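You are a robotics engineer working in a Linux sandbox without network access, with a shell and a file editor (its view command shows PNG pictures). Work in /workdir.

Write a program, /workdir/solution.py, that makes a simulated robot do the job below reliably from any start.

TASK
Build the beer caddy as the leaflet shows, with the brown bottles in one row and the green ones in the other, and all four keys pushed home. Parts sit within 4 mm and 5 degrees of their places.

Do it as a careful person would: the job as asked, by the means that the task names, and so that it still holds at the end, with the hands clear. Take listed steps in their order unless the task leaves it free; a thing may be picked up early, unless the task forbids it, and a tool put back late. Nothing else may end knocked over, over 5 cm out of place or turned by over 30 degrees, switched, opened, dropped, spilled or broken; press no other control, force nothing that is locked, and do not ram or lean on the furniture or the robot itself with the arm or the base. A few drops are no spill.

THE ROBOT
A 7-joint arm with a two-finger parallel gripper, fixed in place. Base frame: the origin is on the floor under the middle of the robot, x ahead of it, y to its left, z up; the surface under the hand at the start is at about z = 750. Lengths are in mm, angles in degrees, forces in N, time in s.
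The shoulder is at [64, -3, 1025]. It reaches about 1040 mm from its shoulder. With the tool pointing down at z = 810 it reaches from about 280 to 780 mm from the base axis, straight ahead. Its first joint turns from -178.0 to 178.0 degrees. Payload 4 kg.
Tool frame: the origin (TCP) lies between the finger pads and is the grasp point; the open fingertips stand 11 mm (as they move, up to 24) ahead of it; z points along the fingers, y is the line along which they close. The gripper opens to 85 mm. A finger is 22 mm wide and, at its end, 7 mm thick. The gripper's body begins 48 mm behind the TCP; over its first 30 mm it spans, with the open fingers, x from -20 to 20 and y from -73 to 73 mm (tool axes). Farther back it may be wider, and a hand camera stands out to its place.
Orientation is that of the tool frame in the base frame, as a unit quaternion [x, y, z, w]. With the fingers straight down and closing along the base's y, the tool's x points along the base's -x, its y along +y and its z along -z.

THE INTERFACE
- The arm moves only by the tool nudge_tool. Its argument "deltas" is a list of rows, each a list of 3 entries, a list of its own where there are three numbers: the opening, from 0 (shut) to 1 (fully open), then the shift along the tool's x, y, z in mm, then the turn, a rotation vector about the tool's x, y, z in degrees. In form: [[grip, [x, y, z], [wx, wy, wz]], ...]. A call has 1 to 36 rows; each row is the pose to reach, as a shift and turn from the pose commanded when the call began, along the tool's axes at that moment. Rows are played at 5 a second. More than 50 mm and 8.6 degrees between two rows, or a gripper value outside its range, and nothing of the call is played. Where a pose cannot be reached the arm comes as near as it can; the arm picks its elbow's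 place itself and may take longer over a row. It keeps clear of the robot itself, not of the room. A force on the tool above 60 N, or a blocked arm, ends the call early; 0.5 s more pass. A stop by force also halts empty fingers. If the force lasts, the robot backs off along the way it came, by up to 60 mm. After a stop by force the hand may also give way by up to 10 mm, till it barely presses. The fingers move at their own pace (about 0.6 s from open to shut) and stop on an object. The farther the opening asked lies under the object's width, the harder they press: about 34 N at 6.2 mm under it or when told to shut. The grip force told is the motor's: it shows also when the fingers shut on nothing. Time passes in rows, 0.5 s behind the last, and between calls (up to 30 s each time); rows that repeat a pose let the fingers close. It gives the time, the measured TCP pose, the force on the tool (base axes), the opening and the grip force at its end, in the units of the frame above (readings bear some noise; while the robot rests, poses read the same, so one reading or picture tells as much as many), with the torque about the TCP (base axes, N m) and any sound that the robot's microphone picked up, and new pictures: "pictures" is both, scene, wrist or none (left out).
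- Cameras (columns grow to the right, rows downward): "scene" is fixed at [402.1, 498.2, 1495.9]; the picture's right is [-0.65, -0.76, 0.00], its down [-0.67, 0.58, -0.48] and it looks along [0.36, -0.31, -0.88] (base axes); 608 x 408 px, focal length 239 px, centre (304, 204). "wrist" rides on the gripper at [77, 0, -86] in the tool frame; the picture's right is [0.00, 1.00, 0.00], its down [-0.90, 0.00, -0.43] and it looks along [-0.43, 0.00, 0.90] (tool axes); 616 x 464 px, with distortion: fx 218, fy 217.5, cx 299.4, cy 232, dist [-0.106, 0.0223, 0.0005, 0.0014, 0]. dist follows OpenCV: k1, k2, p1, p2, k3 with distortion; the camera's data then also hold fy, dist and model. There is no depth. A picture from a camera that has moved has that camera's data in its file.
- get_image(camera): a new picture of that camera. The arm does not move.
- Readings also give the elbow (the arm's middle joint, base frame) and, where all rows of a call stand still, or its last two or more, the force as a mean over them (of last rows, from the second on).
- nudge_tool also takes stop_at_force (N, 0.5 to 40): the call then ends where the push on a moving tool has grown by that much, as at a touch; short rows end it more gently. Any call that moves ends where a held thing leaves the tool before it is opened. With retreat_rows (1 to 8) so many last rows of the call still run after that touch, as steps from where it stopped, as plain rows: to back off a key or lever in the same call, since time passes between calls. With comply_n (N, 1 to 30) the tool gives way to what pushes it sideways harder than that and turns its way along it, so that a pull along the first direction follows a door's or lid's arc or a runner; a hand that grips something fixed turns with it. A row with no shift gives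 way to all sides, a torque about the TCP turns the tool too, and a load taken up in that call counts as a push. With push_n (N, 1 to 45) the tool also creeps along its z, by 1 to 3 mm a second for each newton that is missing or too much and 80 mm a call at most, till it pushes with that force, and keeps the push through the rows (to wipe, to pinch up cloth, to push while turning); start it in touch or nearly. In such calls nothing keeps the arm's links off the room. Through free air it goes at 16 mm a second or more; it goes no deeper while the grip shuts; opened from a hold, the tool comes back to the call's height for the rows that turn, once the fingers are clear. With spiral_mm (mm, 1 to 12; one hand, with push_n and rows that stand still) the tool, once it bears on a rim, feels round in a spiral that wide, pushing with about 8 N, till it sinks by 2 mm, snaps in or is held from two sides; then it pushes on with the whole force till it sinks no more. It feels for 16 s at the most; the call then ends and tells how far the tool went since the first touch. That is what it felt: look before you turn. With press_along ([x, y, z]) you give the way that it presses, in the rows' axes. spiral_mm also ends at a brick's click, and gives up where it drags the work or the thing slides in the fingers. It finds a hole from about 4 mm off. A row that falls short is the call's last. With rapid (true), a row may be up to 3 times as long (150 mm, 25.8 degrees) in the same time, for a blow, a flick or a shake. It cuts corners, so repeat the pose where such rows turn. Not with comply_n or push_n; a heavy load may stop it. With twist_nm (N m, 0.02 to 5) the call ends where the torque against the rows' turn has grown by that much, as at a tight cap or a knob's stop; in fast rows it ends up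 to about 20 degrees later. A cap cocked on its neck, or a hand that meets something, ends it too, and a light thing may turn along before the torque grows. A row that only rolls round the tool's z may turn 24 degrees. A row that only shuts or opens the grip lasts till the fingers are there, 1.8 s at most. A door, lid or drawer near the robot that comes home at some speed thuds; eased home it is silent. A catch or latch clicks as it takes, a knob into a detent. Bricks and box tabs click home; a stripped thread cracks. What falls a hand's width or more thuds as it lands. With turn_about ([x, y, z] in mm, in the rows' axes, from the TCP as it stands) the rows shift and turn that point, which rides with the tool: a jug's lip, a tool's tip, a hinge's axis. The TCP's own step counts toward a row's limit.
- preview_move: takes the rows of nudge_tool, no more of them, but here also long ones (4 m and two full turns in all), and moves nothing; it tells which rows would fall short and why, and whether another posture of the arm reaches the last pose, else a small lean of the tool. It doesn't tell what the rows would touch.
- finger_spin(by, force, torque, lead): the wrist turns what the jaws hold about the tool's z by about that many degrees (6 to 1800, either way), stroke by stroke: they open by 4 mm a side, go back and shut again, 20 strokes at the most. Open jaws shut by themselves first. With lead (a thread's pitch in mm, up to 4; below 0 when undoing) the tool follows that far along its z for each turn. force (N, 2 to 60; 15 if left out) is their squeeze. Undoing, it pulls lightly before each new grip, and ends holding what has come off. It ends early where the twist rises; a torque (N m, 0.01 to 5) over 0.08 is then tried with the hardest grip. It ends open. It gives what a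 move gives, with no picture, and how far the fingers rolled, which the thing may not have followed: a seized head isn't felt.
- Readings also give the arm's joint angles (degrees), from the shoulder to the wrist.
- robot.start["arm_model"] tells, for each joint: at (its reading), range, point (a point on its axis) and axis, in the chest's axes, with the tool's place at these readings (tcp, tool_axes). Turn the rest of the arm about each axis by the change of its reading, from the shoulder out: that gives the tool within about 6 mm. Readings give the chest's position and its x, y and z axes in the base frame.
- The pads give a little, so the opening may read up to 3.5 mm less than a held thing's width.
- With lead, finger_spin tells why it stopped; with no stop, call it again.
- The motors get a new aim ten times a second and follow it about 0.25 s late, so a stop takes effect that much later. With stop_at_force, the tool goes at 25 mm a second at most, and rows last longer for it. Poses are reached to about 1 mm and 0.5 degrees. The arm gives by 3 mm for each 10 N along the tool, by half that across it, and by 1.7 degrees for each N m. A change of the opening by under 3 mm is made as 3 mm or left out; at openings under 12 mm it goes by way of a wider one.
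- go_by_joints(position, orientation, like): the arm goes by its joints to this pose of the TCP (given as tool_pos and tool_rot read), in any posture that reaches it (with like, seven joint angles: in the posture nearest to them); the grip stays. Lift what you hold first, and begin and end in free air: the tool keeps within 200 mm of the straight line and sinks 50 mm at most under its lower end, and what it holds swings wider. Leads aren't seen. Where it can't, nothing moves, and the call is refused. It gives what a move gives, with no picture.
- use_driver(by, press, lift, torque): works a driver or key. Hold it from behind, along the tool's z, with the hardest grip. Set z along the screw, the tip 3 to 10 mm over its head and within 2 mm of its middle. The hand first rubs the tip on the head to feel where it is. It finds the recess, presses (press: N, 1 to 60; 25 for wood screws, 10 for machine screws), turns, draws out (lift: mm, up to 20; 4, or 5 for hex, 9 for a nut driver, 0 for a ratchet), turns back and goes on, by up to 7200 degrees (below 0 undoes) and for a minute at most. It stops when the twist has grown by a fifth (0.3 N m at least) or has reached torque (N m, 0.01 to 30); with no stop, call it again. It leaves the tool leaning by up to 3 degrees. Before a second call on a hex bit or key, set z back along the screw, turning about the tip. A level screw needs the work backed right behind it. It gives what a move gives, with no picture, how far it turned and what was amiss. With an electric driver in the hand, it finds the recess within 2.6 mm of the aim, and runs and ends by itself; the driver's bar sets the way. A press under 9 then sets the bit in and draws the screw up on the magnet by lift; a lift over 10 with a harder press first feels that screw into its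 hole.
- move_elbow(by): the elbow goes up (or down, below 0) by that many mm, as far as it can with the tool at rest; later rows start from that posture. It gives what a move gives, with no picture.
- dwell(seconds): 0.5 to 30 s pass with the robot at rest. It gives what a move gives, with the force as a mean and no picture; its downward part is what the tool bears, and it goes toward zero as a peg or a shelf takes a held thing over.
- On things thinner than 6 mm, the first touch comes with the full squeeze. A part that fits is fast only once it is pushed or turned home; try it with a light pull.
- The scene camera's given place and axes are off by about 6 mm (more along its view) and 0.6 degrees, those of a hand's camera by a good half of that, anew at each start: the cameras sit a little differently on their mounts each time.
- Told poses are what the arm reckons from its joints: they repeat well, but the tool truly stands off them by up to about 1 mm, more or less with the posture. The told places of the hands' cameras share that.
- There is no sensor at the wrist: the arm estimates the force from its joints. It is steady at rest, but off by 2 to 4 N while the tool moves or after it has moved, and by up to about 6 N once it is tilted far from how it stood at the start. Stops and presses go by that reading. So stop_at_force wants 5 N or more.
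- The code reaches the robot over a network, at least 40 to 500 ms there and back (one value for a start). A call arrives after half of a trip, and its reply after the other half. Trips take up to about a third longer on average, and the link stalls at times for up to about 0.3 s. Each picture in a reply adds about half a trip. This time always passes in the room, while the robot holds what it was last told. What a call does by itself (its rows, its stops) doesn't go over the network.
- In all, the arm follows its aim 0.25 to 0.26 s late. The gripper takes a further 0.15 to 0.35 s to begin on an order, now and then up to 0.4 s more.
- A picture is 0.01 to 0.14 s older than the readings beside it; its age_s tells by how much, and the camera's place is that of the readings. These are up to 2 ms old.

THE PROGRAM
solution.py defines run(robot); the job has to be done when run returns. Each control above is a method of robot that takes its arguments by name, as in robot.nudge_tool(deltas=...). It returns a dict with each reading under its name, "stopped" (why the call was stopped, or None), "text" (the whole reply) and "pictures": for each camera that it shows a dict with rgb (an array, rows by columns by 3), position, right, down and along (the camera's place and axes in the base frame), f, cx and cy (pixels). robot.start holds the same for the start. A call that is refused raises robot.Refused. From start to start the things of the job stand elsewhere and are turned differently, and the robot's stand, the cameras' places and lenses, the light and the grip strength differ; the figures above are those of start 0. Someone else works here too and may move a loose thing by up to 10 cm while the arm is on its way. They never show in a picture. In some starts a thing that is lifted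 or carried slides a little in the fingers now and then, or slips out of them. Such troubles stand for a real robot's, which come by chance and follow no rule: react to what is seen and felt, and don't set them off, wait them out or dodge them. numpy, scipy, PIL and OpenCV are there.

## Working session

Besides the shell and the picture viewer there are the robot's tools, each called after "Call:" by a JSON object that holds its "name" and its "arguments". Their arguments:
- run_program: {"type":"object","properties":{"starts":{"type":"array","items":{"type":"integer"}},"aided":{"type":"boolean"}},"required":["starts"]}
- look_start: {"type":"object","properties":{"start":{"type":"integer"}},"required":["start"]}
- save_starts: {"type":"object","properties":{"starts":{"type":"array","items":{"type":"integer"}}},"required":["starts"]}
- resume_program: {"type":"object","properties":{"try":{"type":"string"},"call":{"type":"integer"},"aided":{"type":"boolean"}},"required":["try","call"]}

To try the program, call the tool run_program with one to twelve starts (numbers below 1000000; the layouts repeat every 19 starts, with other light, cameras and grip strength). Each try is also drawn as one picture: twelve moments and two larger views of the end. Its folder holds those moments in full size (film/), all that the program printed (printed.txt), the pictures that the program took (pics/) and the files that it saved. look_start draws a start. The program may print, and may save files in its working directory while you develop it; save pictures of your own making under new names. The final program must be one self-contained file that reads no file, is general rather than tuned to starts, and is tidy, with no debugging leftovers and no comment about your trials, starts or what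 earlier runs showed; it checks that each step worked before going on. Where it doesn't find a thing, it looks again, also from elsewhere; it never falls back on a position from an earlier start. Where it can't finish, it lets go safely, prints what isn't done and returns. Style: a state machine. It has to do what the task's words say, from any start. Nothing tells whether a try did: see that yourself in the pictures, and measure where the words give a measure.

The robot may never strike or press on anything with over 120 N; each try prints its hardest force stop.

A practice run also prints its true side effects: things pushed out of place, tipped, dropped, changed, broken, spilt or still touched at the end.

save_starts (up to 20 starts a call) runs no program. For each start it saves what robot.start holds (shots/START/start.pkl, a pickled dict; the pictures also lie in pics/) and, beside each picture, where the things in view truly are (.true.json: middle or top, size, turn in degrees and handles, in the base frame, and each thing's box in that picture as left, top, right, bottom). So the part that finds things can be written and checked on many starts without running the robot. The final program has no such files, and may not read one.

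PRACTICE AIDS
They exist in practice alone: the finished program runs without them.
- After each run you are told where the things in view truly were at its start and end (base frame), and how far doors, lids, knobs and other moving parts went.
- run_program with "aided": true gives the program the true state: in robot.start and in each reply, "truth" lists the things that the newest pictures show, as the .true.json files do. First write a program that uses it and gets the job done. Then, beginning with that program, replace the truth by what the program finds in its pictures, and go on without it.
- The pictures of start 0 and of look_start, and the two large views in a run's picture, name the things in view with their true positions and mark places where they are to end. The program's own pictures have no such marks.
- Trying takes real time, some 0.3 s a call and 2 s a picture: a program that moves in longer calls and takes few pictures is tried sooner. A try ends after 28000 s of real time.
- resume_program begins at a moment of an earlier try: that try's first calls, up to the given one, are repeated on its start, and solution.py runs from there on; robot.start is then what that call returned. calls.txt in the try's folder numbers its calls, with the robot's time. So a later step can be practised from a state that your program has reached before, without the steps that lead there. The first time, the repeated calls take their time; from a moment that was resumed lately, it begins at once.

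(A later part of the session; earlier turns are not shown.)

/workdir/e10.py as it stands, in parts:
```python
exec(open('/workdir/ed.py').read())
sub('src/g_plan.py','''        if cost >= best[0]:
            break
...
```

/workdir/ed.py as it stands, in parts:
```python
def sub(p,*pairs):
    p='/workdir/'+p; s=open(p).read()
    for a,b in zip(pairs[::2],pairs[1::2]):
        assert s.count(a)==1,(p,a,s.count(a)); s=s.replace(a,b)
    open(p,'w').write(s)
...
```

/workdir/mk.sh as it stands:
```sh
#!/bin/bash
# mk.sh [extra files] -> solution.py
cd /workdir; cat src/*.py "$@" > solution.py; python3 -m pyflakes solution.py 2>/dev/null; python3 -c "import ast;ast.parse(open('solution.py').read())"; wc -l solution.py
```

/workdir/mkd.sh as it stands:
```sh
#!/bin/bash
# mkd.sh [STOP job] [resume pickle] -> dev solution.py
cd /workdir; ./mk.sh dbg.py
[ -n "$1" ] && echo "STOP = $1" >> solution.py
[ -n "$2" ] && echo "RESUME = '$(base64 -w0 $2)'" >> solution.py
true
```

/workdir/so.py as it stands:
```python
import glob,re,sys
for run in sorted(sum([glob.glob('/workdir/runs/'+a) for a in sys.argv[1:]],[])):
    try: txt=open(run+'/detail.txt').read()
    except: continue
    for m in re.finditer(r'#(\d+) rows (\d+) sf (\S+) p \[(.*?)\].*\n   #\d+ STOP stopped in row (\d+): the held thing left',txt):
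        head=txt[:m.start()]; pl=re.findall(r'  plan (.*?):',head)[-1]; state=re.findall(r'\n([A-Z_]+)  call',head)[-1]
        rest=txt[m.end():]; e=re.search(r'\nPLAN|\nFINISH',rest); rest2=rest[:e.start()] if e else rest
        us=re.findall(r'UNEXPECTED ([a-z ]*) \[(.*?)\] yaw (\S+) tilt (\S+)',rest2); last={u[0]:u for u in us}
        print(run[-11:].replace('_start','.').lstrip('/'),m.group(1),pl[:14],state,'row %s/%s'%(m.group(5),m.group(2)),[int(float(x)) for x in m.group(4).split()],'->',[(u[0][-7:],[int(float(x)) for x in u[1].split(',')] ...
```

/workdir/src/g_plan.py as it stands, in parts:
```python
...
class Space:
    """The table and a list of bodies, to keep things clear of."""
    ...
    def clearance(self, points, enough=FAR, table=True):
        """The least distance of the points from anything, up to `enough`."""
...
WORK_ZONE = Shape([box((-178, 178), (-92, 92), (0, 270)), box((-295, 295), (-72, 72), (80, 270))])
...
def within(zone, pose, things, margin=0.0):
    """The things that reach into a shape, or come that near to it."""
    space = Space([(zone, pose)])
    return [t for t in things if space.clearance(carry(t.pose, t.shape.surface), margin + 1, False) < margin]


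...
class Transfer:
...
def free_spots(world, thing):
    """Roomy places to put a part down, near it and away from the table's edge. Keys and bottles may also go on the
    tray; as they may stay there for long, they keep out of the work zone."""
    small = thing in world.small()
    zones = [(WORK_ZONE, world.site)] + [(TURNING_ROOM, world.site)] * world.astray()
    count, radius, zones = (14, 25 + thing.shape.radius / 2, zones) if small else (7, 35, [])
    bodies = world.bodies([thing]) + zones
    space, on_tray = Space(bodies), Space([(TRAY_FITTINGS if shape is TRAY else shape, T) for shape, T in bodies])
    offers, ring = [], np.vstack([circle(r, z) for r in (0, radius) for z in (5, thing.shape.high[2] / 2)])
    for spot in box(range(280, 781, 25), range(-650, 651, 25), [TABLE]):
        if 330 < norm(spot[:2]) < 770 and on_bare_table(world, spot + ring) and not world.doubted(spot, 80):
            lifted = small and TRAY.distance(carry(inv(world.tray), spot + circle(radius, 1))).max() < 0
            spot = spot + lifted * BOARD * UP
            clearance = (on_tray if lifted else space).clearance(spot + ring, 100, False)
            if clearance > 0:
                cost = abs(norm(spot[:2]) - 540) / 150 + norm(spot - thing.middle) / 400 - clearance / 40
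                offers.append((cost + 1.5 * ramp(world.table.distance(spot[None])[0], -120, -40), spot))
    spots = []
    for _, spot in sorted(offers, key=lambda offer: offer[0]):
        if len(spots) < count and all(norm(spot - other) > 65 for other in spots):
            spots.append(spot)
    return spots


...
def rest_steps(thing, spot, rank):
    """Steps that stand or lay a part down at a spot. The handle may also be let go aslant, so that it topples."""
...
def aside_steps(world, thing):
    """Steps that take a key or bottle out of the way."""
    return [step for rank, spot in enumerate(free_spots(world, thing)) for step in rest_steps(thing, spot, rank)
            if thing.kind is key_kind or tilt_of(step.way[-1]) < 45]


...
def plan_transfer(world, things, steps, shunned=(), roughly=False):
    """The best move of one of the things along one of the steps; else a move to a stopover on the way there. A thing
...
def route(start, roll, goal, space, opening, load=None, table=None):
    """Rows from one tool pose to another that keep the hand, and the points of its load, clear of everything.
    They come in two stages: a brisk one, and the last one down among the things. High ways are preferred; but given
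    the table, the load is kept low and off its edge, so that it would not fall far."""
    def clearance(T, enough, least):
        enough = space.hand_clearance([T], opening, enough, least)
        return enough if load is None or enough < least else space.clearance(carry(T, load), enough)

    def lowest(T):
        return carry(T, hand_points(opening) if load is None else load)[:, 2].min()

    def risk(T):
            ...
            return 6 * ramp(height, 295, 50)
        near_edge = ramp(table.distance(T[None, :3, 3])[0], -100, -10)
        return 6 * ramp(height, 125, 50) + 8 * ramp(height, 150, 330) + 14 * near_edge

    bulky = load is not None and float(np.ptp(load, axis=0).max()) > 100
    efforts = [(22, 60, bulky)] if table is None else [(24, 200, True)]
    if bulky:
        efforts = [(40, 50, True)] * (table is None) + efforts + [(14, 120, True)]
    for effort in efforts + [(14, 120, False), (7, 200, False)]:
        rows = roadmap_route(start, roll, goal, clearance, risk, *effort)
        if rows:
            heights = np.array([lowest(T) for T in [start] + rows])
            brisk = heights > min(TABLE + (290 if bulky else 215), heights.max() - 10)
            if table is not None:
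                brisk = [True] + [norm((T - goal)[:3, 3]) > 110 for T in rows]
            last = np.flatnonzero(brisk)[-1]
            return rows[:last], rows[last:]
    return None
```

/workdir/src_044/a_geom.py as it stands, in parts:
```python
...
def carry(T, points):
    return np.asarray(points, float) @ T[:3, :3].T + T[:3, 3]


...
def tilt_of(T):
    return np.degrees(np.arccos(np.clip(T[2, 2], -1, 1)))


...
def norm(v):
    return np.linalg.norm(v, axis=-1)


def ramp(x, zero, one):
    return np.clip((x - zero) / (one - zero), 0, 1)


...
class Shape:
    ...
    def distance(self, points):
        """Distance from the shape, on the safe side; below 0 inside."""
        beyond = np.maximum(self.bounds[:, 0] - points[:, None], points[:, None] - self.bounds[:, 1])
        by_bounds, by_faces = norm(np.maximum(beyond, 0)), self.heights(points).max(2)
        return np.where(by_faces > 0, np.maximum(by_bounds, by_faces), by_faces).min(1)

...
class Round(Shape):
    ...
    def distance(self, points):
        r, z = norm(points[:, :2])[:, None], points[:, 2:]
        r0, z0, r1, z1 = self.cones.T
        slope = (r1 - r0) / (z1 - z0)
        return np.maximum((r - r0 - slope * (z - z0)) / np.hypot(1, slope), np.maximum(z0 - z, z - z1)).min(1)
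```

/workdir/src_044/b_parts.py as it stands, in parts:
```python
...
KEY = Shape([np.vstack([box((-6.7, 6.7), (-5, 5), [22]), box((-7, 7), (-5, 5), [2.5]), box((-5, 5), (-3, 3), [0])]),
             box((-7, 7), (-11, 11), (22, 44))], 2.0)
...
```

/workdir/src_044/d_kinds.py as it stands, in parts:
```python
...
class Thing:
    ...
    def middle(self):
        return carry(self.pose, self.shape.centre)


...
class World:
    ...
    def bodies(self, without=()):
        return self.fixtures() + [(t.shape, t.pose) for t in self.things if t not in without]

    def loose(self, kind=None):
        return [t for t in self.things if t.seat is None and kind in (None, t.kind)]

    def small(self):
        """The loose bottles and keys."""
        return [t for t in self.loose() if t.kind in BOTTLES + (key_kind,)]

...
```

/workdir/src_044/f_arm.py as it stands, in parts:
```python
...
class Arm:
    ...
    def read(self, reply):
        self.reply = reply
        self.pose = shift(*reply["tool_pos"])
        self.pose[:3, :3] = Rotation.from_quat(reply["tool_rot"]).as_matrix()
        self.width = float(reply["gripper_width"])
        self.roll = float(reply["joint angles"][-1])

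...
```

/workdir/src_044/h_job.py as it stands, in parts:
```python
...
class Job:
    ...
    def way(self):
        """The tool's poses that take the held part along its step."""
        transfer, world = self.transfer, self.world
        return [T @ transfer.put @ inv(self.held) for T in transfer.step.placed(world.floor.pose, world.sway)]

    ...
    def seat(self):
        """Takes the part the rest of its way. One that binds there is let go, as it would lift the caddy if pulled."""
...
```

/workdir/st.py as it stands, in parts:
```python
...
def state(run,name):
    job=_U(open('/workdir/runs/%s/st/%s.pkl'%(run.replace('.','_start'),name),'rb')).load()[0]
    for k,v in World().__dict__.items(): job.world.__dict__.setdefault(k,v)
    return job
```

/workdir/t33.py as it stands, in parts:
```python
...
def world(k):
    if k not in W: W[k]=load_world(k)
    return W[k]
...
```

```bash
cd /workdir && sed -n '29,104p;285,330p' runs/045_start113/detail.txt | cut -c1-170 | grep -v "^[A-Z]*  call"
```

```text
   plan set down the key: key at [516.3 195.8 761. ] tilt 90 g126 -> [ 469.4 -541.6  761. ] (1.9s)
   #30 rows 7 sf None p [570.1 106.  987.4] F [-0.7  0.8 -0.9] w 85.2 q [ -5  37  -7  70 -17  82 -58]
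   #31 rows 7 sf 20 p [526.  178.3 870.7] F [-0.5  0.4  0.9] w 85.2 q [  1  43 -10  84 -18  64 -60]
   #33 rows 20 sf None p [529.5 160.4 964. ] F [-1.2  0.9  0.5] w 85.2 q [ 10  27 -22  91  23  60   6]
   #34 rows 7 sf 20 p [527.  213.3 870.8] F [-0.4  0.6  0.2] w 85.2 q [ 23  55 -20  60  25  91  17]
   [5] key pic 35 score 1.00 at [516.3 195.6 761. ] z [  0. 100.   0.] T-est [-0.2 -0.   0.7] yaw -0.3 tilt 90/90.0 (1.2s)
   #36 rows 2 sf None p [524.3 206.9 862.2] F [0.4 0.6 0.3] w 85.2 q [ 19  51 -24  69  27  83  19]
   #37 rows 6 sf 20 p [515.2 182.  826.9] F [-0.9  0.4  0.5] w 85.2 q [  1  44 -33  94  29  51  37]
   [6] refit pic 38 key d [-0.  -0.2 -0.4] sh 0.74 n 70 T-est [-0.2 -0.   0.4] yaw 0.0 tilt 90/90.0 (0.0s)
   #39 rows 2 sf None p [514.9 182.4 827.7] F [-0.4 -0.5  0. ] w 26.4 q [  1  44 -33  94  29  51  37]
   #40 rows 8 sf 10 p [514.6 182.2 776.9] F [ 0.6 -0.5  0.1] w 26.4 q [  3  48 -30  96  32  45  34]
   #41 rows 1 sf None p [514.7 182.1 777.1] F [ 0.7 -0.5  0.3] w 13.9 q [  3  48 -30  96  32  45  34]
   #43 rows 7 sf 25 p [514.5 182.  822.4] F [-0.2  1.5 -0.1] w 13.9 q [  2  44 -33  94  29  50  37]
   #44 rows 20 sf None p [ 493.1 -199.5  922.1] F [-0.6 -0.7 -0.2] w 13.9 q [-26  27  -3  96   4  53 -19]
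   #45 rows 19 sf None p [ 386.4 -422.6  892.2] F [1.1 0.4 0.3] w 13.9 q [-51  38   2  82  -2  59   5]
   #46 rows 9 sf 20 p [ 446.6 -513.2  821.6] F [-0.9  0.5  0.6] w 13.9 q [-52  57   3  56  -3  67   5]
   [8] slide pic 47 still y -0.8 sh 0.79 n 85 T-est [ 0.9 -0.5 -0.2] yaw 0.0 tilt 90/90.0 (0.4s)
   #48 rows 6 sf 15 p [ 445.7 -515.1  794.7] F [-1.4  0.8  0.3] w 13.9 q [-52  59   3  57  -3  64   6]
   [9] slide pic 49 still y -1.1 sh 0.75 n 85 T-est [ 0.4 -0.4 -0.2] yaw 0.0 tilt 90/90.0 (0.4s)
   [10] hold pic 49 xzp [-0.6  0.5  0.1] cad [0. 0. 0. 0. 0.] sh 0.76 n 65 sup 0.67 T-est [ 0.4 -0.9 -0.7] yaw 0.0 tilt 90/90.1 | T-est [0.8 0.6 0. ] (0.0s)
   #50 rows 4 sf 14 p [ 445.9 -515.2  782.9] F [-1.8  0.8  0.4] w 13.9 q [-52  60   3  57  -3  63   6]
   #51 rows 2 sf 12 p [ 446.3 -515.7  782.2] F [-1.8  0.6  0.4] w 13.9 q [-52  60   3  57  -3  63   6]
   #52 rows 4 sf 16.0 p [ 446.6 -516.   776.8] F [-1.6  1.4  3.4] w 13.9 q [-52  60   3  57  -3  63   6]
   touch beyond 0.8
   #53 rows 2 sf None p [ 446.6 -516.   776.8] F [-1.   0.7  1.1] w 13.9 q [-52  60   3  57  -3  63   6]
   #54 rows 1 sf None p [ 446.6 -516.   776.8] F [-1.2  0.9  0.7] w 26.0 q [-52  60   3  57  -3  63   6]
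   #55 rows 8 sf 15 p [ 446.8 -515.8  827.2] F [-0.5  0.2 -0.6] w 26.0 q [-52  57   3  55  -3  68   6]
   plan set down the key: key at [592.1 197.8 757. ] tilt 90 g28 -> [751.9 -77.2 757. ] (1.1s)
   #56 rows 16 sf None p [ 452.2 -291.8 1103.5] F [-1.1  0.3  0. ] w 26.0 q [-41  20  -6  71   1  83  12]
   #57 rows 16 sf None p [ 545.4  170.8 1002.4] F [ 0.1 -1.1  0.7] w 26.0 q [  4  31 -26  76  14  74   1]
   #58 rows 6 sf 20 p [567.6 183.3 865.8] F [-0.8 -0.6  0.4] w 25.7 q [  7  43 -22  82  17  59  -3]
   #60 rows 12 sf None p [575.3 181.7 866.8] F [-0.8  0.2 -0.1] w 26.0 q [  8  46  -8  73  -8  67 -63]
   #61 rows 11 sf None p [581.8 180.2 867.1] F [ 0.  -1.1 -0.6] w 26.0 q [   8   35   -1  100  -36   34 -100]
   [11] key pic 62 score 1.13 at [592.1 197.8 757. ] z [-100.    0.    0.] T-est [-0.  -0.2 -0. ] yaw -43.6 tilt 90/90.0 (1.3s)
   #63 rows 12 sf None p [546.4 186.3 891.1] F [-1.1  0.2  0.3] w 25.7 q [ 22  30  -1 100   6  38 -70]
   #64 rows 11 sf None p [555.  162.8 889.3] F [0. 0. 0.] w 25.7 q [  5  33 -19  96  15  43 -24]
   #65 rows 9 sf 20 p [582.  188.9 826.8] F [-0.9 -0.6  0.5] w 25.7 q [  5  49 -27  80  24  57   5]
   [12] refit pic 66 key d [-0.5 -1.  -0.4] sh 0.77 n 78 T-est [-0.  -0.7 -1. ] yaw -43.2 tilt 90/90.0 (0.0s)
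   #67 rows 2 sf None p [581.5 187.8 826.8] F [-0.7  0.1  0.3] w 33.7 q [  5  49 -27  80  24  57   5]
   #68 rows 8 sf 10 p [581.4 187.7 776.8] F [-1.3  0.3  1.3] w 33.7 q [  6  53 -25  82  26  51   4]
   #69 rows 1 sf None p [581.5 187.7 777.1] F [-1.2  0.2  1.5] w 21.9 q [  6  53 -25  82  26  51   3]
   #71 rows 7 sf 25 p [581.8 188.3 821.8] F [-0.7  0.2 -0.3] w 21.9 q [  6  49 -26  80  24  56   5]
   #72 rows 10 sf None p [674.3   7.4 913.9] F [-0.9 -0.4  0.4] w 21.9 q [ -8  47 -19  61  14  71  -7]
   #73 rows 8 sf 20 p [716.5 -73.3 822. ] F [-1.7  0.7  1.4] w 21.9 q [-12  61 -15  50  13  71  -6]
   [14] slide pic 74 still y -0.5 sh 0.82 n 104 T-est [ 0.   0.3 -0.8] yaw 40.5 tilt 90/90.3 (0.4s)
   #75 rows 6 sf 15 p [716.1 -73.1 794.4] F [-0.9  0.8  0.9] w 21.9 q [-12  63 -14  50  13  68  -6]
   [15] slide pic 76 still y -0.5 sh 0.82 n 104 T-est [ 0.7  1.1 -0.3] yaw 39.8 tilt 90/89.9 (0.4s)
   [16] hold pic 76 xzp [-0.1  0.5  0. ] cad [ 0.3  1.   0.3 -0.2  0. ] sh 0.81 n 85 sup 0.87 T-est [ 1.3  1.1 -0.4] yaw 35.6 tilt 90/89.9 | T-est [ 0.6 -0.4 -0.3] (0.1s)
   #77 rows 4 sf 14 p [716.3 -73.  783.7] F [-0.7  0.8  1. ] w 21.9 q [-12  64 -14  51  14  67  -6]
   #78 rows 2 sf 12 p [716.7 -73.  783. ] F [-0.3  0.5  1. ] w 21.9 q [-12  64 -14  51  14  67  -6]
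   #79 rows 4 sf 16.0 p [717.1 -73.2 777. ] F [-0.7  0.5  2.4] w 21.9 q [-12  64 -14  51  14  66  -6]
   touch beyond 0.6
   #80 rows 2 sf None p [717.  -73.2 777. ] F [-0.3  0.3  0.5] w 21.9 q [-12  64 -14  51  14  67  -6]
   #81 rows 1 sf None p [717.  -73.2 777. ] F [-0.3  0.3  0. ] w 34.0 q [-12  64 -14  51  14  67  -6]
   #82 rows 8 sf 15 p [716.9 -72.8 827.1] F [-1.1  0.9  0. ] w 34.0 q [-12  61 -16  48  14  72  -6]
   plan slide the floor: floor at [635.5  53.1 763. ] tilt 0 g14 -> [495.   48.3 750. ] (0.4s)
   plan set down the key: key at [730.4 -75.1 757. ] tilt 90 g26 -> [678.4 -71.9 757. ] (9.6s)
   #212 rows 18 sf None p [ 537.1  138.6 1081.3] F [-0.6  1.1  0.3] w 34.0 q [ 21  33  -2  56  11 101  43]
   #213 rows 17 sf None p [ 653.   -47.4 1003.1] F [-0.5 -0.3  1.8] w 34.0 q [ 0 31  8 75 -6 60 16]
   #214 rows 9 sf 20 p [706.4 -89.  865.1] F [ 0.1 -0.1  0.2] w 34.0 q [-7 56  4 50 -3 74 40]
   #216 rows 14 sf None p [ 649.2  -69.8 1061. ] F [-1.3  0.3  1.3] w 34.0 q [ -6  36  10  54 -13  86   0]
   #217 rows 13 sf None p [ 691.8  -70.2 1013.1] F [-0.2 -0.6 -0.5] w 34.0 q [  7  31  25  78 -22  52 -64]
   #218 rows 8 sf 20 p [720.3 -93.  866.7] F [-0.6 -0.8  0.2] w 34.0 q [-11  55  20  60 -44  70 -81]
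   [58] key pic 219 score 0.99 at [731.6 -75.4 757. ] z [-100.    0.    0.] T-est [ 0.  -1.4  0.7] yaw -1.0 tilt 90/90.0 (1.2s)
   #220 rows 5 sf None p [716.4 -87.3 857.2] F [-1.  -0.1 -0.3] w 34.0 q [ -9  62  19  42 -33  84 -67]
   #221 rows 14 sf 20 p [705.  -72.7 828. ] F [-0.5 -0.4  0.8] w 34.0 q [-2 50  9 71 -9 50  8]
   [59] refit pic 222 key d [-0.2  0.5 -2. ] sh 0.80 n 86 T-est [-0.   0.9  0.4] yaw -25.6 tilt 90/90.0 (0.0s)
   #223 rows 2 sf None p [705.4 -71.1 827.4] F [-0.4 -0.2  0.1] w 34.0 q [ -1  50  11  70 -11  50   6]
   #224 rows 8 sf 10 p [714.  -72.8 778.4] F [-0.3 -0.5  0.9] w 34.0 q [ -1  55  10  70 -12  45   7]
   #225 rows 1 sf None p [713.9 -72.8 778.5] F [-0.3 -0.5  0.9] w 0.0 q [ -1  55  10  70 -12  45   7]
TROUBLE the fingers missed the key
   #226 rows 1 sf None p [713.9 -72.9 778.5] F [-0.3 -0.5  0.9] w 34.0 q [ -1  55  10  70 -12  45   7]
   #227 rows 12 sf 30 p [705.5 -72.2 827.3] F [ 0.  -0.2 -0.5] w 34.0 q [ -1  51  11  70 -11  50   6]
   #228 rows 20 sf None p [ 431.1 -280.2 1130.9] F [-0.3  0.1  0.6] w 34.0 q [-34  21   5  64  -2  95  94]
   UNEXPECTED wedge key [759.0, -26.0, 757.0] yaw 180.0 tilt 90 off 56
   #230 rows 10 sf None p [ 450.1   -0.3 1130.9] F [-0.8 -0.6  0. ] w 34.0 q [-10  11 -12  79   2  90  88]
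   #232 rows 11 sf None p [ 429.1  329.9 1130. ] F [0.1 0.6 1.1] w 34.0 q [ 27  28 -28  57  13  98  79]
   #234 rows 6 sf None p [ 429.6  469.3 1110.7] F [-0.2  0.3  0.3] w 34.0 q [ 47  47 -20  25  15 109  49]
   #236 rows 13 sf None p [ 540.6  329.7 1080.7] F [-0.4  0.   0.3] w 34.0 q [ 32  40  -7  42   5  98 -12]
   #238 rows 9 sf None p [ 600.2   60.4 1079.3] F [-0.9  0.   0.2] w 34.0 q [ 6 33 -1 55  0 92 -7]
   #240 rows 12 sf None p [ 470.   179.9 1130.7] F [-0.9  0.1  0.8] w 34.0 q [ 31  19  11  69  -4  93 -95]
   #242 rows 11 sf None p [ 470.1 -150.  1129. ] F [-0.8 -0.7  0.9] w 34.0 q [ -2  17  27  72  -8  92 -77]
   check_panels [] (5.0s)
   [60] key pic 243 score 0.98 at [759.6 -27.2 757. ] z [-100.    0.    0.] T-est [ 0.  -1.2  0.6] yaw -1.5 tilt 90/90.0 (2.4s)
   [61] key pic 243 score 0.67 at [791.1 361.9 772. ] z [  0.   0. 100.] T-est [-0.   0.1  0. ] yaw 0.4 tilt 0/0.0 (1.7s)
   [62] key pic 243 score 0.78 at [ 455.1 -526.2  761. ] z [  0. 100.   0.] T-est [-0.8  0.  -0.4] yaw 0.8 tilt 90/90.0 (1.8s)
   [63] key pic 243 score 0.75 at [ 455.1 -525.8  761. ] z [  0. 100.   0.] T-est [-0.6  0.  -0.7] yaw 2.9 tilt 90/90.0 (2.4s)
   [64] stock pic 243 ['handl 589,315 t0', 'short 488,-158 t0', 'short 648,-164 t0', 'long  567,-205 t0', 'side 565,-249 t0', 'side 564,-293 t0', 'brown 698,377 t0', 'bro
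   plan set down the key: key at [759.6 -27.2 757. ] tilt 90 g26 -> [680. -22. 757.] (8.6s)
   #244 rows 11 sf None p [706.8   0.2 995.4] F [-0.8 -0.3  0.2] w 34.0 q [  5  48  14  43 -11  86 -58]
   #245 rows 6 sf 20 p [745.4  -3.  865.1] F [-1.6  0.2  0.2] w 34.0 q [  3  63  13  35 -12  83 -55]
   #247 rows 12 sf None p [717.1  11.8 938. ] F [-0.2 -0.3  0.6] w 34.0 q [ 8 50  8 49  1 76 -6]
   #248 rows 12 sf None p [721.6  -0.3 934.9] F [-0.5 -0.7  0.5] w 34.0 q [ -6  42 -12  70  12  52  60]
   #249 rows 10 sf 20 p [749.8  -9.7 867. ] F [-0.8  0.   1.3] w 34.0 q [ 5 55 -9 58 35 63 94]
```

```bash
cd /workdir && cat > /tmp/e.py <<'E'
exec(open('ed.py').read())
sub('src/g_plan.py','''            clearance = (on_tray if lifted else space).clearance(spot + ring, 100, False)
            if clearance > 0:
                cost = abs(norm(spot[:2]) - 540) / 150 + norm(spot - thing.middle) / 400 - clearance / 40
                offers.append((cost + 1.5 * ramp(world.table.distance(spot[None])[0], -120, -40), spot))
''','''            clearance = (on_tray if lifted else space).clearance(spot + ring, 50 if small else 100, False)
            if clearance > 0:
                cost = abs(norm(spot[:2]) - 540) / 150 + norm(spot - thing.middle) / 250 - clearance / 40
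                offers.append((cost + 2 * ramp(world.table.distance(spot[None])[0], -120, -40), spot))
''',
'''    """Steps that take a key or bottle out of the way."""
    return [step for rank, spot in enumerate(free_spots(world, thing)) for step in rest_steps(thing, spot, rank)
            if thing.kind is key_kind or tilt_of(step.way[-1]) < 45]
''','''    """Steps that take a key or bottle out of the way. It is best stood up, as it can then go straight to its seat."""
    steps = [step for rank, spot in enumerate(free_spots(world, thing)) for step in rest_steps(thing, spot, rank)]
    for step in steps:
        step.toll += 2.5 * (tilt_of(step.rest) > 45)
    return [step for step in steps if thing.kind is key_kind or tilt_of(step.rest) < 45]
''',
'''    the table, the load is kept low and off its edge, so that it would not fall far."""''','''    the table, the load is kept low and off its edge if it can be, so that it would not fall far."""''',
'''    for effort in efforts + [(14, 120, False), (7, 200, False)]:
''','''    for effort in efforts + [(14, 120, False)] + [(7, 200, False)] * (table is None):
''',
'''            return rows[:last], rows[last:]
    return None
''','''            return rows[:last], rows[last:]
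    return None if table is None else route(start, roll, goal, space, opening, load)
''')
E
python3 /tmp/e.py; ./mk.sh; cat > t87.py <<'E'
exec(open('st.py').read())
job=state('045.113','29_plan'); w=job.world
for key in within(WORK_ZONE,w.site,w.small())+[t for t in w.loose(key_kind) if abs(t.middle[0]-516)<5]:
    print(key.middle.round(),[s[:2].tolist() for s in free_spots(w,key)])
    t=time.time(); tr=plan_transfer(w,[key],aside_steps(w,key)); print('  ->',tr.step.rest[:3,3].round(),tilt_of(tr.step.rest),tr.step.toll,tr.grasp.cost,time.time()-t)
E
cat > t88.py <<'E'
exec(open('st.py').read())
job=state('045.110','122_carry'); w=job.world; arm=job.arm; th=job.transfer.thing
goal=job.way()[0]; space=Space(w.bodies([th])); load=carry(job.held,KEY.surface)
import builtins
rr=roadmap_route
def roadmap_route(*a):
    t=time.time(); r=rr(*a); print(a[5:],r and len(r),round(time.time()-t,1)); return r
r=route(arm.aim,arm.roll,goal,space,int(round(arm.width)),load,w.table); print([T[:3,3].round().tolist() for T in (r[0]+r[1])[::4]])
E
(OMP_NUM_THREADS=1 timeout 400 python3 t87.py > /tmp/o1 2>&1 & OMP_NUM_THREADS=1 timeout 400 python3 t88.py > /tmp/o2 2>&1; wait); cat /tmp/o1 /tmp/o2
```

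```text
2818 solution.py
[592. 198. 757.] [[730.0, 175.0], [755.0, 100.0], [730.0, -75.0], [730.0, 0.0], [505.0, 575.0], [505.0, -475.0], [580.0, -475.0], [430.0, 600.0], [455.0, -525.0], [430.0, -450.0]]
  -> [751. 180. 757.] 90.0 2.5 0.6 2.3243939876556396
[516. 196. 761.] [[730.0, 175.0], [730.0, -75.0], [755.0, 100.0], [730.0, 0.0], [505.0, 575.0], [505.0, -475.0], [580.0, -475.0], [430.0, 600.0], [430.0, -475.0]]
  -> [730. 175. 750.] 0.0 0.0 0.8 1.924372911453247
[516. 196. 761.] [[730.0, 175.0], [730.0, -75.0], [755.0, 100.0], [730.0, 0.0], [505.0, 575.0], [505.0, -475.0], [580.0, -475.0], [430.0, 600.0], [430.0, -475.0]]
  -> [730. 175. 750.] 0.0 0.0 0.8 1.790510654449463
(24, 200, True) None 15.7
(14, 120, False) None 9.3
(22, 60, False) 44 0.1
[[377.0, 264.0, 893.0], [393.0, 262.0, 1046.0], [403.0, 247.0, 1123.0], [414.0, 193.0, 1123.0], [425.0, 139.0, 1123.0], [436.0, 84.0, 1123.0], [448.0, 30.0, 1123.0], [459.0, -24.0, 1123.0], [470.0, -78.0, 1123.0], [471.0, -104.0, 1085.0], [455.0, -100.0, 935.0]]
```

```bash
cd /workdir && ./mkd.sh
```

```text
2958 solution.py
```

Call:
{"name": "run_program", "arguments": {"starts": [118,121,120,113,122,123,124,125], "aided": true}}

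```text
start 118: the program ran to its end; ended at 1302 s after 577 calls; force stops 0; side effects: none; picture: runs/046_start118/film.png
truly, at the start (base frame, mm): caddy floor middle [527.0, -99.0, 763.0], turned 92.0 degrees; caddy end middle [481.0, -526.0, 892.0], turned -88.0 degrees; caddy side middle [479.0, -438.0, 798.0], turned 2.0 degrees; short divider middle [395.0, -308.0, 788.0], turned -88.0 degrees; caddy end middle [480.0, -482.0, 892.0], turned -88.0 degrees; caddy side middle [477.0, -394.0, 798.0], turned 2.0 degrees; short divider middle [555.0, -304.0, 788.0], turned -88.0 degrees; long divider middle [476.0, -350.0, 790.0], turned 2.0 degrees; caddy handle middle [473.0, 183.0, 778.0], turned 0.0 degrees; wedge key middle [353.0, 129.0, 782.0], turned -90.0 degrees; wedge key middle [550.0, 248.0, 780.0], turned -172.0 degrees; wedge key middle [395.0, 103.0, 780.0], turned 107.0 degrees; wedge key middle [659.0, 149.0, 772.0], turned -94.0 degrees; amber ale bottle middle [328.0, 256.0, 853.0], turned 160.0 degrees; amber ale bottle middle [473.0, 252.0, 853.0], turned -90.0 degrees; amber ale bottle middle [551.0, 110.0, 853.0], turned -54.0 degrees
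truly, at the end (base frame, mm): caddy floor middle [421.0, -94.0, 763.0], turned 90.0 degrees; caddy end middle [421.0, -196.0, 884.0], turned -90.0 degrees; caddy side middle [488.0, -93.0, 825.0], turned 91.0 degrees; caddy end middle [420.0, 8.0, 884.0], turned -89.0 degrees; caddy side middle [353.0, -94.0, 825.0], turned 91.0 degrees; long divider middle [421.0, -94.0, 803.0], turned 90.0 degrees; caddy handle middle [420.0, -93.0, 996.0], turned 90.0 degrees; wedge key middle [420.0, 23.0, 1004.0], turned -90.0 degrees; wedge key middle [421.0, -209.0, 1004.0], turned 90.0 degrees; wedge key middle [422.0, -210.0, 776.0], turned 90.0 degrees; wedge key middle [420.0, 22.0, 776.0], turned -89.0 degrees; amber ale bottle middle [389.0, -94.0, 871.0], turned 86.0 degrees; amber ale bottle middle [388.0, -159.0, 871.0], turned -135.0 degrees; amber ale bottle middle [386.0, -29.0, 871.0], turned -84.0 degrees; pale ale bottle middle [456.0, -157.0, 871.0], turned -165.0 degrees; pale ale bottle middle [454.0, -94.0, 871.0], turned -150.0 degrees
END job 19 calls 577 t 1302 real 1516

start 121: the program ran to its end; ended at 2443 s after 923 calls; force stops 0; side effects: none; picture: runs/046_start121/film.png
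truly, at the start (base frame, mm): caddy floor middle [591.0, -41.0, 763.0], turned 17.0 degrees; caddy end middle [517.0, -470.0, 892.0], turned -91.0 degrees; caddy side middle [519.0, -382.0, 798.0], turned -1.0 degrees; short divider middle [442.0, -248.0, 788.0], turned -91.0 degrees; caddy end middle [518.0, -426.0, 892.0], turned -91.0 degrees; caddy side middle [520.0, -338.0, 798.0], turned -1.0 degrees; short divider middle [602.0, -251.0, 788.0], turned -91.0 degrees; long divider middle [521.0, -294.0, 790.0], turned -1.0 degrees; caddy handle middle [530.0, 221.0, 778.0], turned 0.0 degrees; wedge key middle [361.0, 299.0, 772.0], turned -136.0 degrees; wedge key middle [373.0, 107.0, 757.0], turned 77.0 degrees; wedge key middle [605.0, 131.0, 762.0], turned 57.0 degrees; wedge key middle [708.0, 169.0, 772.0], turned -81.0 degrees; amber ale bottle middle [425.0, 290.0, 853.0], turned -90.0 degrees; amber ale bottle middle [450.0, 156.0, 853.0], turned -142.0 degrees; amber ale bottle middle [635.0, 290.0, 853.0], turned -90.0 degrees
truly, at the end (base frame, mm): caddy floor middle [491.0, -32.0, 763.0], turned -89.0 degrees; caddy end middle [490.0, 70.0, 884.0], turned -89.0 degrees; caddy side middle [424.0, -34.0, 825.0], turned 91.0 degrees; short divider middle [491.0, 1.0, 806.0], turned -89.0 degrees; caddy end middle [493.0, -134.0, 884.0], turned -89.0 degrees; caddy side middle [559.0, -32.0, 825.0], turned 91.0 degrees; short divider middle [493.0, -65.0, 806.0], turned -87.0 degrees; long divider middle [492.0, -32.0, 803.0], turned 91.0 degrees; caddy handle middle [492.0, -31.0, 996.0], turned 91.0 degrees; wedge key middle [490.0, 84.0, 776.0], turned -89.0 degrees; wedge key middle [489.0, 85.0, 1004.0], turned -89.0 degrees; wedge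 key middle [494.0, -147.0, 1004.0], turned -89.0 degrees; wedge key middle [493.0, -148.0, 776.0], turned -89.0 degrees; amber ale bottle middle [525.0, -94.0, 871.0], turned -134.0 degrees; amber ale bottle middle [523.0, 36.0, 871.0], turned -146.0 degrees; amber ale bottle middle [525.0, -32.0, 871.0], turned -135.0 degrees
Trouble: the arm was stopped on its way
Trouble: the hand touched something
Trouble: there is no way to go on with the floor key
END job 19 calls 923 t 2442 real 2782

start 120: the program ran to its end; ended at 1471 s after 612 calls; force stops 0; side effects: none; picture: runs/046_start120/film.png
truly, at the start (base frame, mm): caddy floor middle [416.0, -146.0, 763.0], turned 29.0 degrees; caddy end middle [506.0, -536.0, 892.0], turned -89.0 degrees; caddy side middle [504.0, -448.0, 798.0], turned 1.0 degrees; short divider middle [421.0, -318.0, 788.0], turned -89.0 degrees; caddy end middle [505.0, -492.0, 892.0], turned -89.0 degrees; caddy side middle [503.0, -404.0, 798.0], turned 1.0 degrees; short divider middle [581.0, -314.0, 788.0], turned -89.0 degrees; long divider middle [502.0, -360.0, 790.0], turned 1.0 degrees; caddy handle middle [480.0, 171.0, 778.0], turned 0.0 degrees; wedge key middle [351.0, 84.0, 772.0], turned 0.0 degrees; wedge key middle [426.0, 247.0, 780.0], turned 154.0 degrees; wedge key middle [469.0, 91.0, 780.0], turned -31.0 degrees; wedge key middle [662.0, 175.0, 772.0], turned 98.0 degrees; amber ale bottle middle [375.0, 240.0, 853.0], turned -90.0 degrees; amber ale bottle middle [480.0, 240.0, 853.0], turned -90.0 degrees; amber ale bottle middle [615.0, 239.0, 853.0], turned 176.0 degrees
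truly, at the end (base frame, mm): caddy floor middle [470.0, -111.0, 763.0], turned 91.0 degrees; caddy end middle [472.0, -213.0, 884.0], turned -89.0 degrees; caddy side middle [538.0, -110.0, 825.0], turned 91.0 degrees; caddy end middle [469.0, -10.0, 884.0], turned -89.0 degrees; caddy side middle [402.0, -112.0, 825.0], turned 91.0 degrees; caddy handle middle [471.0, -113.0, 996.0], turned 91.0 degrees; wedge key middle [469.0, 3.0, 1004.0], turned 91.0 degrees; wedge key middle [472.0, -228.0, 1004.0], turned 90.0 degrees; wedge key middle [471.0, -227.0, 776.0], turned 91.0 degrees; wedge key middle [469.0, 5.0, 776.0], turned -89.0 degrees; amber ale bottle middle [438.0, -112.0, 871.0], turned -150.0 degrees; amber ale bottle middle [436.0, -46.0, 871.0], turned -134.0 degrees; amber ale bottle middle [436.0, -176.0, 871.0], turned 129.0 degrees; pale ale bottle middle [505.0, -175.0, 871.0], turned -164.0 degrees; pale ale bottle middle [501.0, -47.0, 871.0], turned 143.0 degrees; pale ale bottle middle [503.0, -109.0, 871.0], turned 133.0 degrees
END job 19 calls 612 t 1471 real 1750

start 113: the program ran to its end; ended at 1708 s after 715 calls; force stops 0; side effects: none; picture: runs/046_start113/film.png
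truly, at the start (base frame, mm): caddy floor middle [635.0, 54.0, 763.0], turned 81.0 degrees; caddy end middle [561.0, -381.0, 892.0], turned -92.0 degrees; caddy side middle [564.0, -293.0, 798.0], turned -2.0 degrees; short divider middle [488.0, -159.0, 788.0], turned -92.0 degrees; caddy end middle [562.0, -337.0, 892.0], turned -92.0 degrees; caddy side middle [565.0, -249.0, 798.0], turned -2.0 degrees; short divider middle [648.0, -164.0, 788.0], turned -92.0 degrees; long divider middle [567.0, -205.0, 790.0], turned -2.0 degrees; caddy handle middle [589.0, 316.0, 778.0], turned -4.0 degrees; wedge key middle [592.0, 198.0, 757.0], turned -91.0 degrees; wedge key middle [516.0, 195.0, 761.0], turned -7.0 degrees; wedge key middle [407.0, 308.0, 772.0], turned -171.0 degrees; wedge key middle [791.0, 362.0, 772.0], turned 24.0 degrees; amber ale bottle middle [508.0, 377.0, 853.0], turned 171.0 degrees; amber ale bottle middle [624.0, 381.0, 853.0], turned -94.0 degrees; amber ale bottle middle [698.0, 378.0, 853.0], turned -94.0 degrees
truly, at the end (base frame, mm): caddy floor middle [496.0, 44.0, 763.0], turned 90.0 degrees; caddy end middle [497.0, -59.0, 884.0], turned -90.0 degrees; caddy side middle [564.0, 44.0, 825.0], turned 90.0 degrees; short divider middle [496.0, 11.0, 806.0], turned -87.0 degrees; caddy end middle [495.0, 145.0, 884.0], turned -90.0 degrees; caddy side middle [429.0, 43.0, 825.0], turned -90.0 degrees; short divider middle [496.0, 77.0, 806.0], turned -91.0 degrees; long divider middle [496.0, 44.0, 803.0], turned -90.0 degrees; caddy handle middle [496.0, 43.0, 996.0], turned 90.0 degrees; wedge key middle [495.0, 158.0, 1004.0], turned 90.0 degrees; wedge key middle [497.0, -72.0, 776.0], turned -90.0 degrees; wedge key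 middle [497.0, -73.0, 1004.0], turned 91.0 degrees; amber ale bottle middle [463.0, 108.0, 871.0], turned 141.0 degrees; amber ale bottle middle [462.0, -21.0, 871.0], turned -157.0 degrees; amber ale bottle middle [464.0, 43.0, 871.0], turned -93.0 degrees; pale ale bottle middle [526.0, 108.0, 871.0], turned 39.0 degrees
END job 19 calls 715 t 1708 real 2024

start 122: the program ran to its end; ended at 1700 s after 671 calls; force stops 0; side effects: none; picture: runs/046_start122/film.png
truly, at the start (base frame, mm): caddy floor middle [537.0, -16.0, 763.0], turned 177.0 degrees; caddy end middle [489.0, -462.0, 892.0], turned -95.0 degrees; caddy side middle [497.0, -374.0, 798.0], turned -5.0 degrees; short divider middle [430.0, -235.0, 788.0], turned -95.0 degrees; caddy end middle [493.0, -418.0, 892.0], turned -95.0 degrees; caddy side middle [502.0, -330.0, 798.0], turned -5.0 degrees; short divider middle [589.0, -250.0, 788.0], turned -95.0 degrees; long divider middle [506.0, -287.0, 790.0], turned -5.0 degrees; caddy handle middle [480.0, 221.0, 778.0], turned 0.0 degrees; wedge key middle [598.0, 132.0, 762.0], turned -90.0 degrees; wedge key middle [564.0, 158.0, 769.0], turned -74.0 degrees; wedge key middle [281.0, 128.0, 757.0], turned 22.0 degrees; wedge key middle [649.0, 117.0, 772.0], turned -50.0 degrees; amber ale bottle middle [336.0, 297.0, 853.0], turned -79.0 degrees; amber ale bottle middle [489.0, 302.0, 853.0], turned 103.0 degrees; amber ale bottle middle [585.0, 290.0, 853.0], turned -90.0 degrees
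truly, at the end (base frame, mm): caddy floor middle [473.0, -41.0, 763.0], turned 90.0 degrees; caddy end middle [472.0, -143.0, 884.0], turned -90.0 degrees; caddy side middle [541.0, -41.0, 825.0], turned 90.0 degrees; caddy end middle [473.0, 61.0, 884.0], turned -90.0 degrees; caddy side middle [405.0, -40.0, 825.0], turned 90.0 degrees; short divider middle [474.0, -8.0, 806.0], turned -90.0 degrees; caddy handle middle [473.0, -41.0, 996.0], turned 90.0 degrees; wedge key middle [474.0, 75.0, 1004.0], turned 89.0 degrees; wedge key middle [472.0, -157.0, 1004.0], turned 90.0 degrees; wedge key middle [472.0, -157.0, 776.0], turned 89.0 degrees; wedge key middle [474.0, 75.0, 776.0], turned 90.0 degrees; amber ale bottle middle [440.0, -41.0, 871.0], turned -140.0 degrees; amber ale bottle middle [439.0, -106.0, 871.0], turned 58.0 degrees; amber ale bottle middle [440.0, 24.0, 871.0], turned -121.0 degrees; pale ale bottle middle [507.0, -106.0, 871.0], turned -150.0 degrees; pale ale bottle middle [508.0, 24.0, 871.0], turned -26.0 degrees
Trouble: the key is not where it was
END job 19 calls 671 t 1700 real 1995

start 123: the program ran to its end; ended at 1618 s after 634 calls; force stops 0; side effects: none; picture: runs/046_start123/film.png
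truly, at the start (base frame, mm): caddy floor middle [519.0, 65.0, 763.0], turned 152.0 degrees; caddy end middle [496.0, -386.0, 892.0], turned -89.0 degrees; caddy side middle [494.0, -298.0, 798.0], turned 1.0 degrees; short divider middle [411.0, -168.0, 788.0], turned -89.0 degrees; caddy end middle [495.0, -342.0, 892.0], turned -89.0 degrees; caddy side middle [493.0, -254.0, 798.0], turned 1.0 degrees; short divider middle [571.0, -164.0, 788.0], turned -89.0 degrees; long divider middle [492.0, -210.0, 790.0], turned 1.0 degrees; caddy handle middle [479.0, 315.0, 778.0], turned 0.0 degrees; wedge key middle [517.0, 239.0, 782.0], turned -139.0 degrees; wedge key middle [554.0, 247.0, 780.0], turned 1.0 degrees; wedge key middle [652.0, 394.0, 772.0], turned -54.0 degrees; wedge key middle [690.0, 316.0, 772.0], turned 49.0 degrees; amber ale bottle middle [351.0, 395.0, 853.0], turned 100.0 degrees; amber ale bottle middle [461.0, 392.0, 853.0], turned -154.0 degrees; amber ale bottle middle [585.0, 383.0, 853.0], turned -90.0 degrees
truly, at the end (base frame, mm): caddy floor middle [448.0, 45.0, 763.0], turned 91.0 degrees; caddy end middle [449.0, -58.0, 884.0], turned -89.0 degrees; caddy side middle [380.0, 43.0, 825.0], turned 90.0 degrees; short divider middle [448.0, 12.0, 806.0], turned -91.0 degrees; caddy end middle [447.0, 146.0, 884.0], turned -89.0 degrees; caddy side middle [516.0, 45.0, 825.0], turned 91.0 degrees; short divider middle [447.0, 78.0, 806.0], turned -89.0 degrees; caddy handle middle [448.0, 44.0, 996.0], turned -90.0 degrees; wedge key middle [448.0, 160.0, 1004.0], turned -89.0 degrees; wedge key middle [448.0, -72.0, 776.0], turned -90.0 degrees; wedge key middle [449.0, -72.0, 1004.0], turned -89.0 degrees; amber ale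 bottle middle [415.0, 110.0, 871.0], turned 56.0 degrees; amber ale bottle middle [415.0, -21.0, 871.0], turned 161.0 degrees; amber ale bottle middle [416.0, 45.0, 871.0], turned -120.0 degrees; pale ale bottle middle [482.0, -21.0, 871.0], turned 30.0 degrees; pale ale bottle middle [480.0, 111.0, 871.0], turned -120.0 degrees
END job 19 calls 634 t 1618 real 1889

start 124: the program ran to its end; ended at 1615 s after 658 calls; force stops 0; side effects: none; picture: runs/046_start124/film.png
truly, at the start (base frame, mm): caddy floor middle [372.0, -136.0, 763.0], turned 3.0 degrees; caddy end middle [409.0, -520.0, 892.0], turned -103.0 degrees; caddy side middle [428.0, -434.0, 798.0], turned -13.0 degrees; short divider middle [379.0, -287.0, 788.0], turned -103.0 degrees; caddy end middle [418.0, -477.0, 892.0], turned -103.0 degrees; caddy side middle [438.0, -391.0, 798.0], turned -13.0 degrees; short divider middle [535.0, -323.0, 788.0], turned -103.0 degrees; long divider middle [447.0, -348.0, 790.0], turned -13.0 degrees; caddy handle middle [430.0, 171.0, 778.0], turned 0.0 degrees; wedge key middle [429.0, 97.0, 780.0], turned 159.0 degrees; wedge key middle [257.0, 244.0, 772.0], turned 3.0 degrees; wedge key middle [507.0, 129.0, 780.0], turned 129.0 degrees; wedge key middle [628.0, 131.0, 772.0], turned -153.0 degrees; amber ale bottle middle [325.0, 240.0, 853.0], turned -90.0 degrees; amber ale bottle middle [430.0, 240.0, 853.0], turned -90.0 degrees; amber ale bottle middle [555.0, 235.0, 853.0], turned -94.0 degrees
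truly, at the end (base frame, mm): caddy floor middle [518.0, -93.0, 763.0], turned -91.0 degrees; caddy end middle [519.0, 10.0, 884.0], turned -91.0 degrees; caddy side middle [450.0, -91.0, 825.0], turned 89.0 degrees; short divider middle [519.0, -60.0, 806.0], turned -91.0 degrees; caddy end middle [517.0, -195.0, 884.0], turned -91.0 degrees; caddy side middle [586.0, -93.0, 825.0], turned 89.0 degrees; short divider middle [518.0, -126.0, 806.0], turned -90.0 degrees; long divider middle [518.0, -93.0, 803.0], turned -91.0 degrees; caddy handle middle [518.0, -92.0, 996.0], turned 89.0 degrees; wedge key middle [516.0, -209.0, 776.0], turned -91.0 degrees; wedge key middle [519.0, 23.0, 776.0], turned -91.0 degrees; wedge key middle [517.0, -208.0, 1004.0], turned -91.0 degrees; wedge key middle [519.0, 23.0, 1004.0], turned -91.0 degrees; amber ale bottle middle [551.0, -158.0, 871.0], turned -150.0 degrees; amber ale bottle middle [552.0, -27.0, 871.0], turned -120.0 degrees; amber ale bottle middle [550.0, -94.0, 871.0], turned -124.0 degrees
Trouble: the floor is not where it was
END job 19 calls 658 t 1615 real 1959

start 125: the program ran to its end; ended at 1545 s after 656 calls; force stops 0; side effects: none; picture: runs/046_start125/film.png
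truly, at the start (base frame, mm): caddy floor middle [490.0, -80.0, 763.0], turned 5.0 degrees; caddy end middle [502.0, -519.0, 892.0], turned -87.0 degrees; caddy side middle [497.0, -432.0, 798.0], turned 3.0 degrees; short divider middle [409.0, -304.0, 788.0], turned -87.0 degrees; caddy end middle [499.0, -475.0, 892.0], turned -87.0 degrees; caddy side middle [494.0, -388.0, 798.0], turned 3.0 degrees; short divider middle [569.0, -295.0, 788.0], turned -87.0 degrees; long divider middle [492.0, -344.0, 790.0], turned 3.0 degrees; caddy handle middle [480.0, 171.0, 778.0], turned 0.0 degrees; wedge key middle [280.0, 254.0, 757.0], turned -20.0 degrees; wedge key middle [440.0, 117.0, 782.0], turned -90.0 degrees; wedge key middle [313.0, 158.0, 772.0], turned 91.0 degrees; wedge key middle [668.0, 184.0, 772.0], turned -152.0 degrees; amber ale bottle middle [560.0, 99.0, 853.0], turned 47.0 degrees; amber ale bottle middle [464.0, 239.0, 853.0], turned 127.0 degrees; amber ale bottle middle [585.0, 240.0, 853.0], turned -90.0 degrees
truly, at the end (base frame, mm): caddy floor middle [446.0, -95.0, 763.0], turned -90.0 degrees; caddy end middle [446.0, 7.0, 884.0], turned -90.0 degrees; caddy side middle [378.0, -94.0, 825.0], turned 90.0 degrees; caddy end middle [446.0, -197.0, 884.0], turned -90.0 degrees; caddy side middle [514.0, -95.0, 825.0], turned 90.0 degrees; caddy handle middle [446.0, -95.0, 996.0], turned 90.0 degrees; wedge key middle [446.0, 21.0, 1004.0], turned -91.0 degrees; wedge key middle [446.0, 21.0, 776.0], turned 90.0 degrees; wedge key middle [445.0, -211.0, 776.0], turned -90.0 degrees; wedge key middle [446.0, -210.0, 1004.0], turned 90.0 degrees; amber ale bottle middle [480.0, -161.0, 871.0], turned 20.0 degrees; amber ale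 bottle middle [479.0, -32.0, 871.0], turned 97.0 degrees; amber ale bottle middle [479.0, -95.0, 871.0], turned -120.0 degrees; pale ale bottle middle [412.0, -160.0, 871.0], turned 88.0 degrees; pale ale bottle middle [413.0, -29.0, 871.0], turned -28.0 degrees; pale ale bottle middle [413.0, -95.0, 871.0], turned 63.0 degrees
Trouble: the arm was stopped on its way
END job 19 calls 656 t 1545 real 1881
```

```bash
cd /workdir; python3 so.py '046*' | cut -c1-170; for s in 121 122 124 125; do echo "== $s"; grep -n "TROUBLE\|STOP" -B1 runs/046_start$s/detail.txt | cut -c1-170 | head -24; done
```

```text
46.121 195 set down the k CARRY row 9/13 [540, 145, 933] -> [('dge key', [555, 128, 762], '102')]
46.125 128 floor key CARRY row 17/17 [327, -61, 944] -> [('dge key', [319, -53, 757], '90')]
== 121
258-   #195 rows 13 sf None p [540.  145.  933.9] F [-6.3 -2.  -1.1] w 0.0 q [ 33  28  -9 108  60  52  59]
259:   #195 STOP stopped in row 9: the held thing left the tool; the commande  [-6.3 -2.  -1.1]
260:TROUBLE the arm was stopped on its way
--
381-   #282 rows 8 sf 10 p [565.9 123.  783.9] F [0.3 0.5 2.5] w 28.8 q [14 59 -2 64  5 77  6]
382:   #282 STOP stopped in row 8: the force on the tool changed by as much a  [0.3 0.5 2.5]
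383:TROUBLE the hand touched something
--
417-MAKE_ROOM  call 306 t 858 real 1054 job 3
418:TROUBLE there is no way to go on with the floor key
== 122
840-   [157] refit pic 596 key d [ 0.4 -0.2 -0.  -0.1  0.7  1.9] sh 0.26 n 27 T-est [-15.3 -58.   35.4] yaw -40.7 tilt 90/100.1 (0.0s)
841:TROUBLE the key is not where it was
== 124
79-   [14] refit pic 63 floor d [ 2.5  2.1 -1. ] sh 0.17 n 61 T-est [ 73.1 -25.7   0. ] yaw 2.7 tilt 0/0.0 (0.0s)
80:TROUBLE the floor is not where it was
== 125
165-   #128 rows 17 sf None p [327.4 -61.5 944.5] F [-0.1 -1.1  1.1] w 0.0 q [-31  12   8 121 -26  65 -39]
166:   #128 STOP stopped in row 17: the held thing left the tool; the command {'heard': 'thud'} [-0.1 -1.1  1.1]
167:TROUBLE the arm was stopped on its way
```

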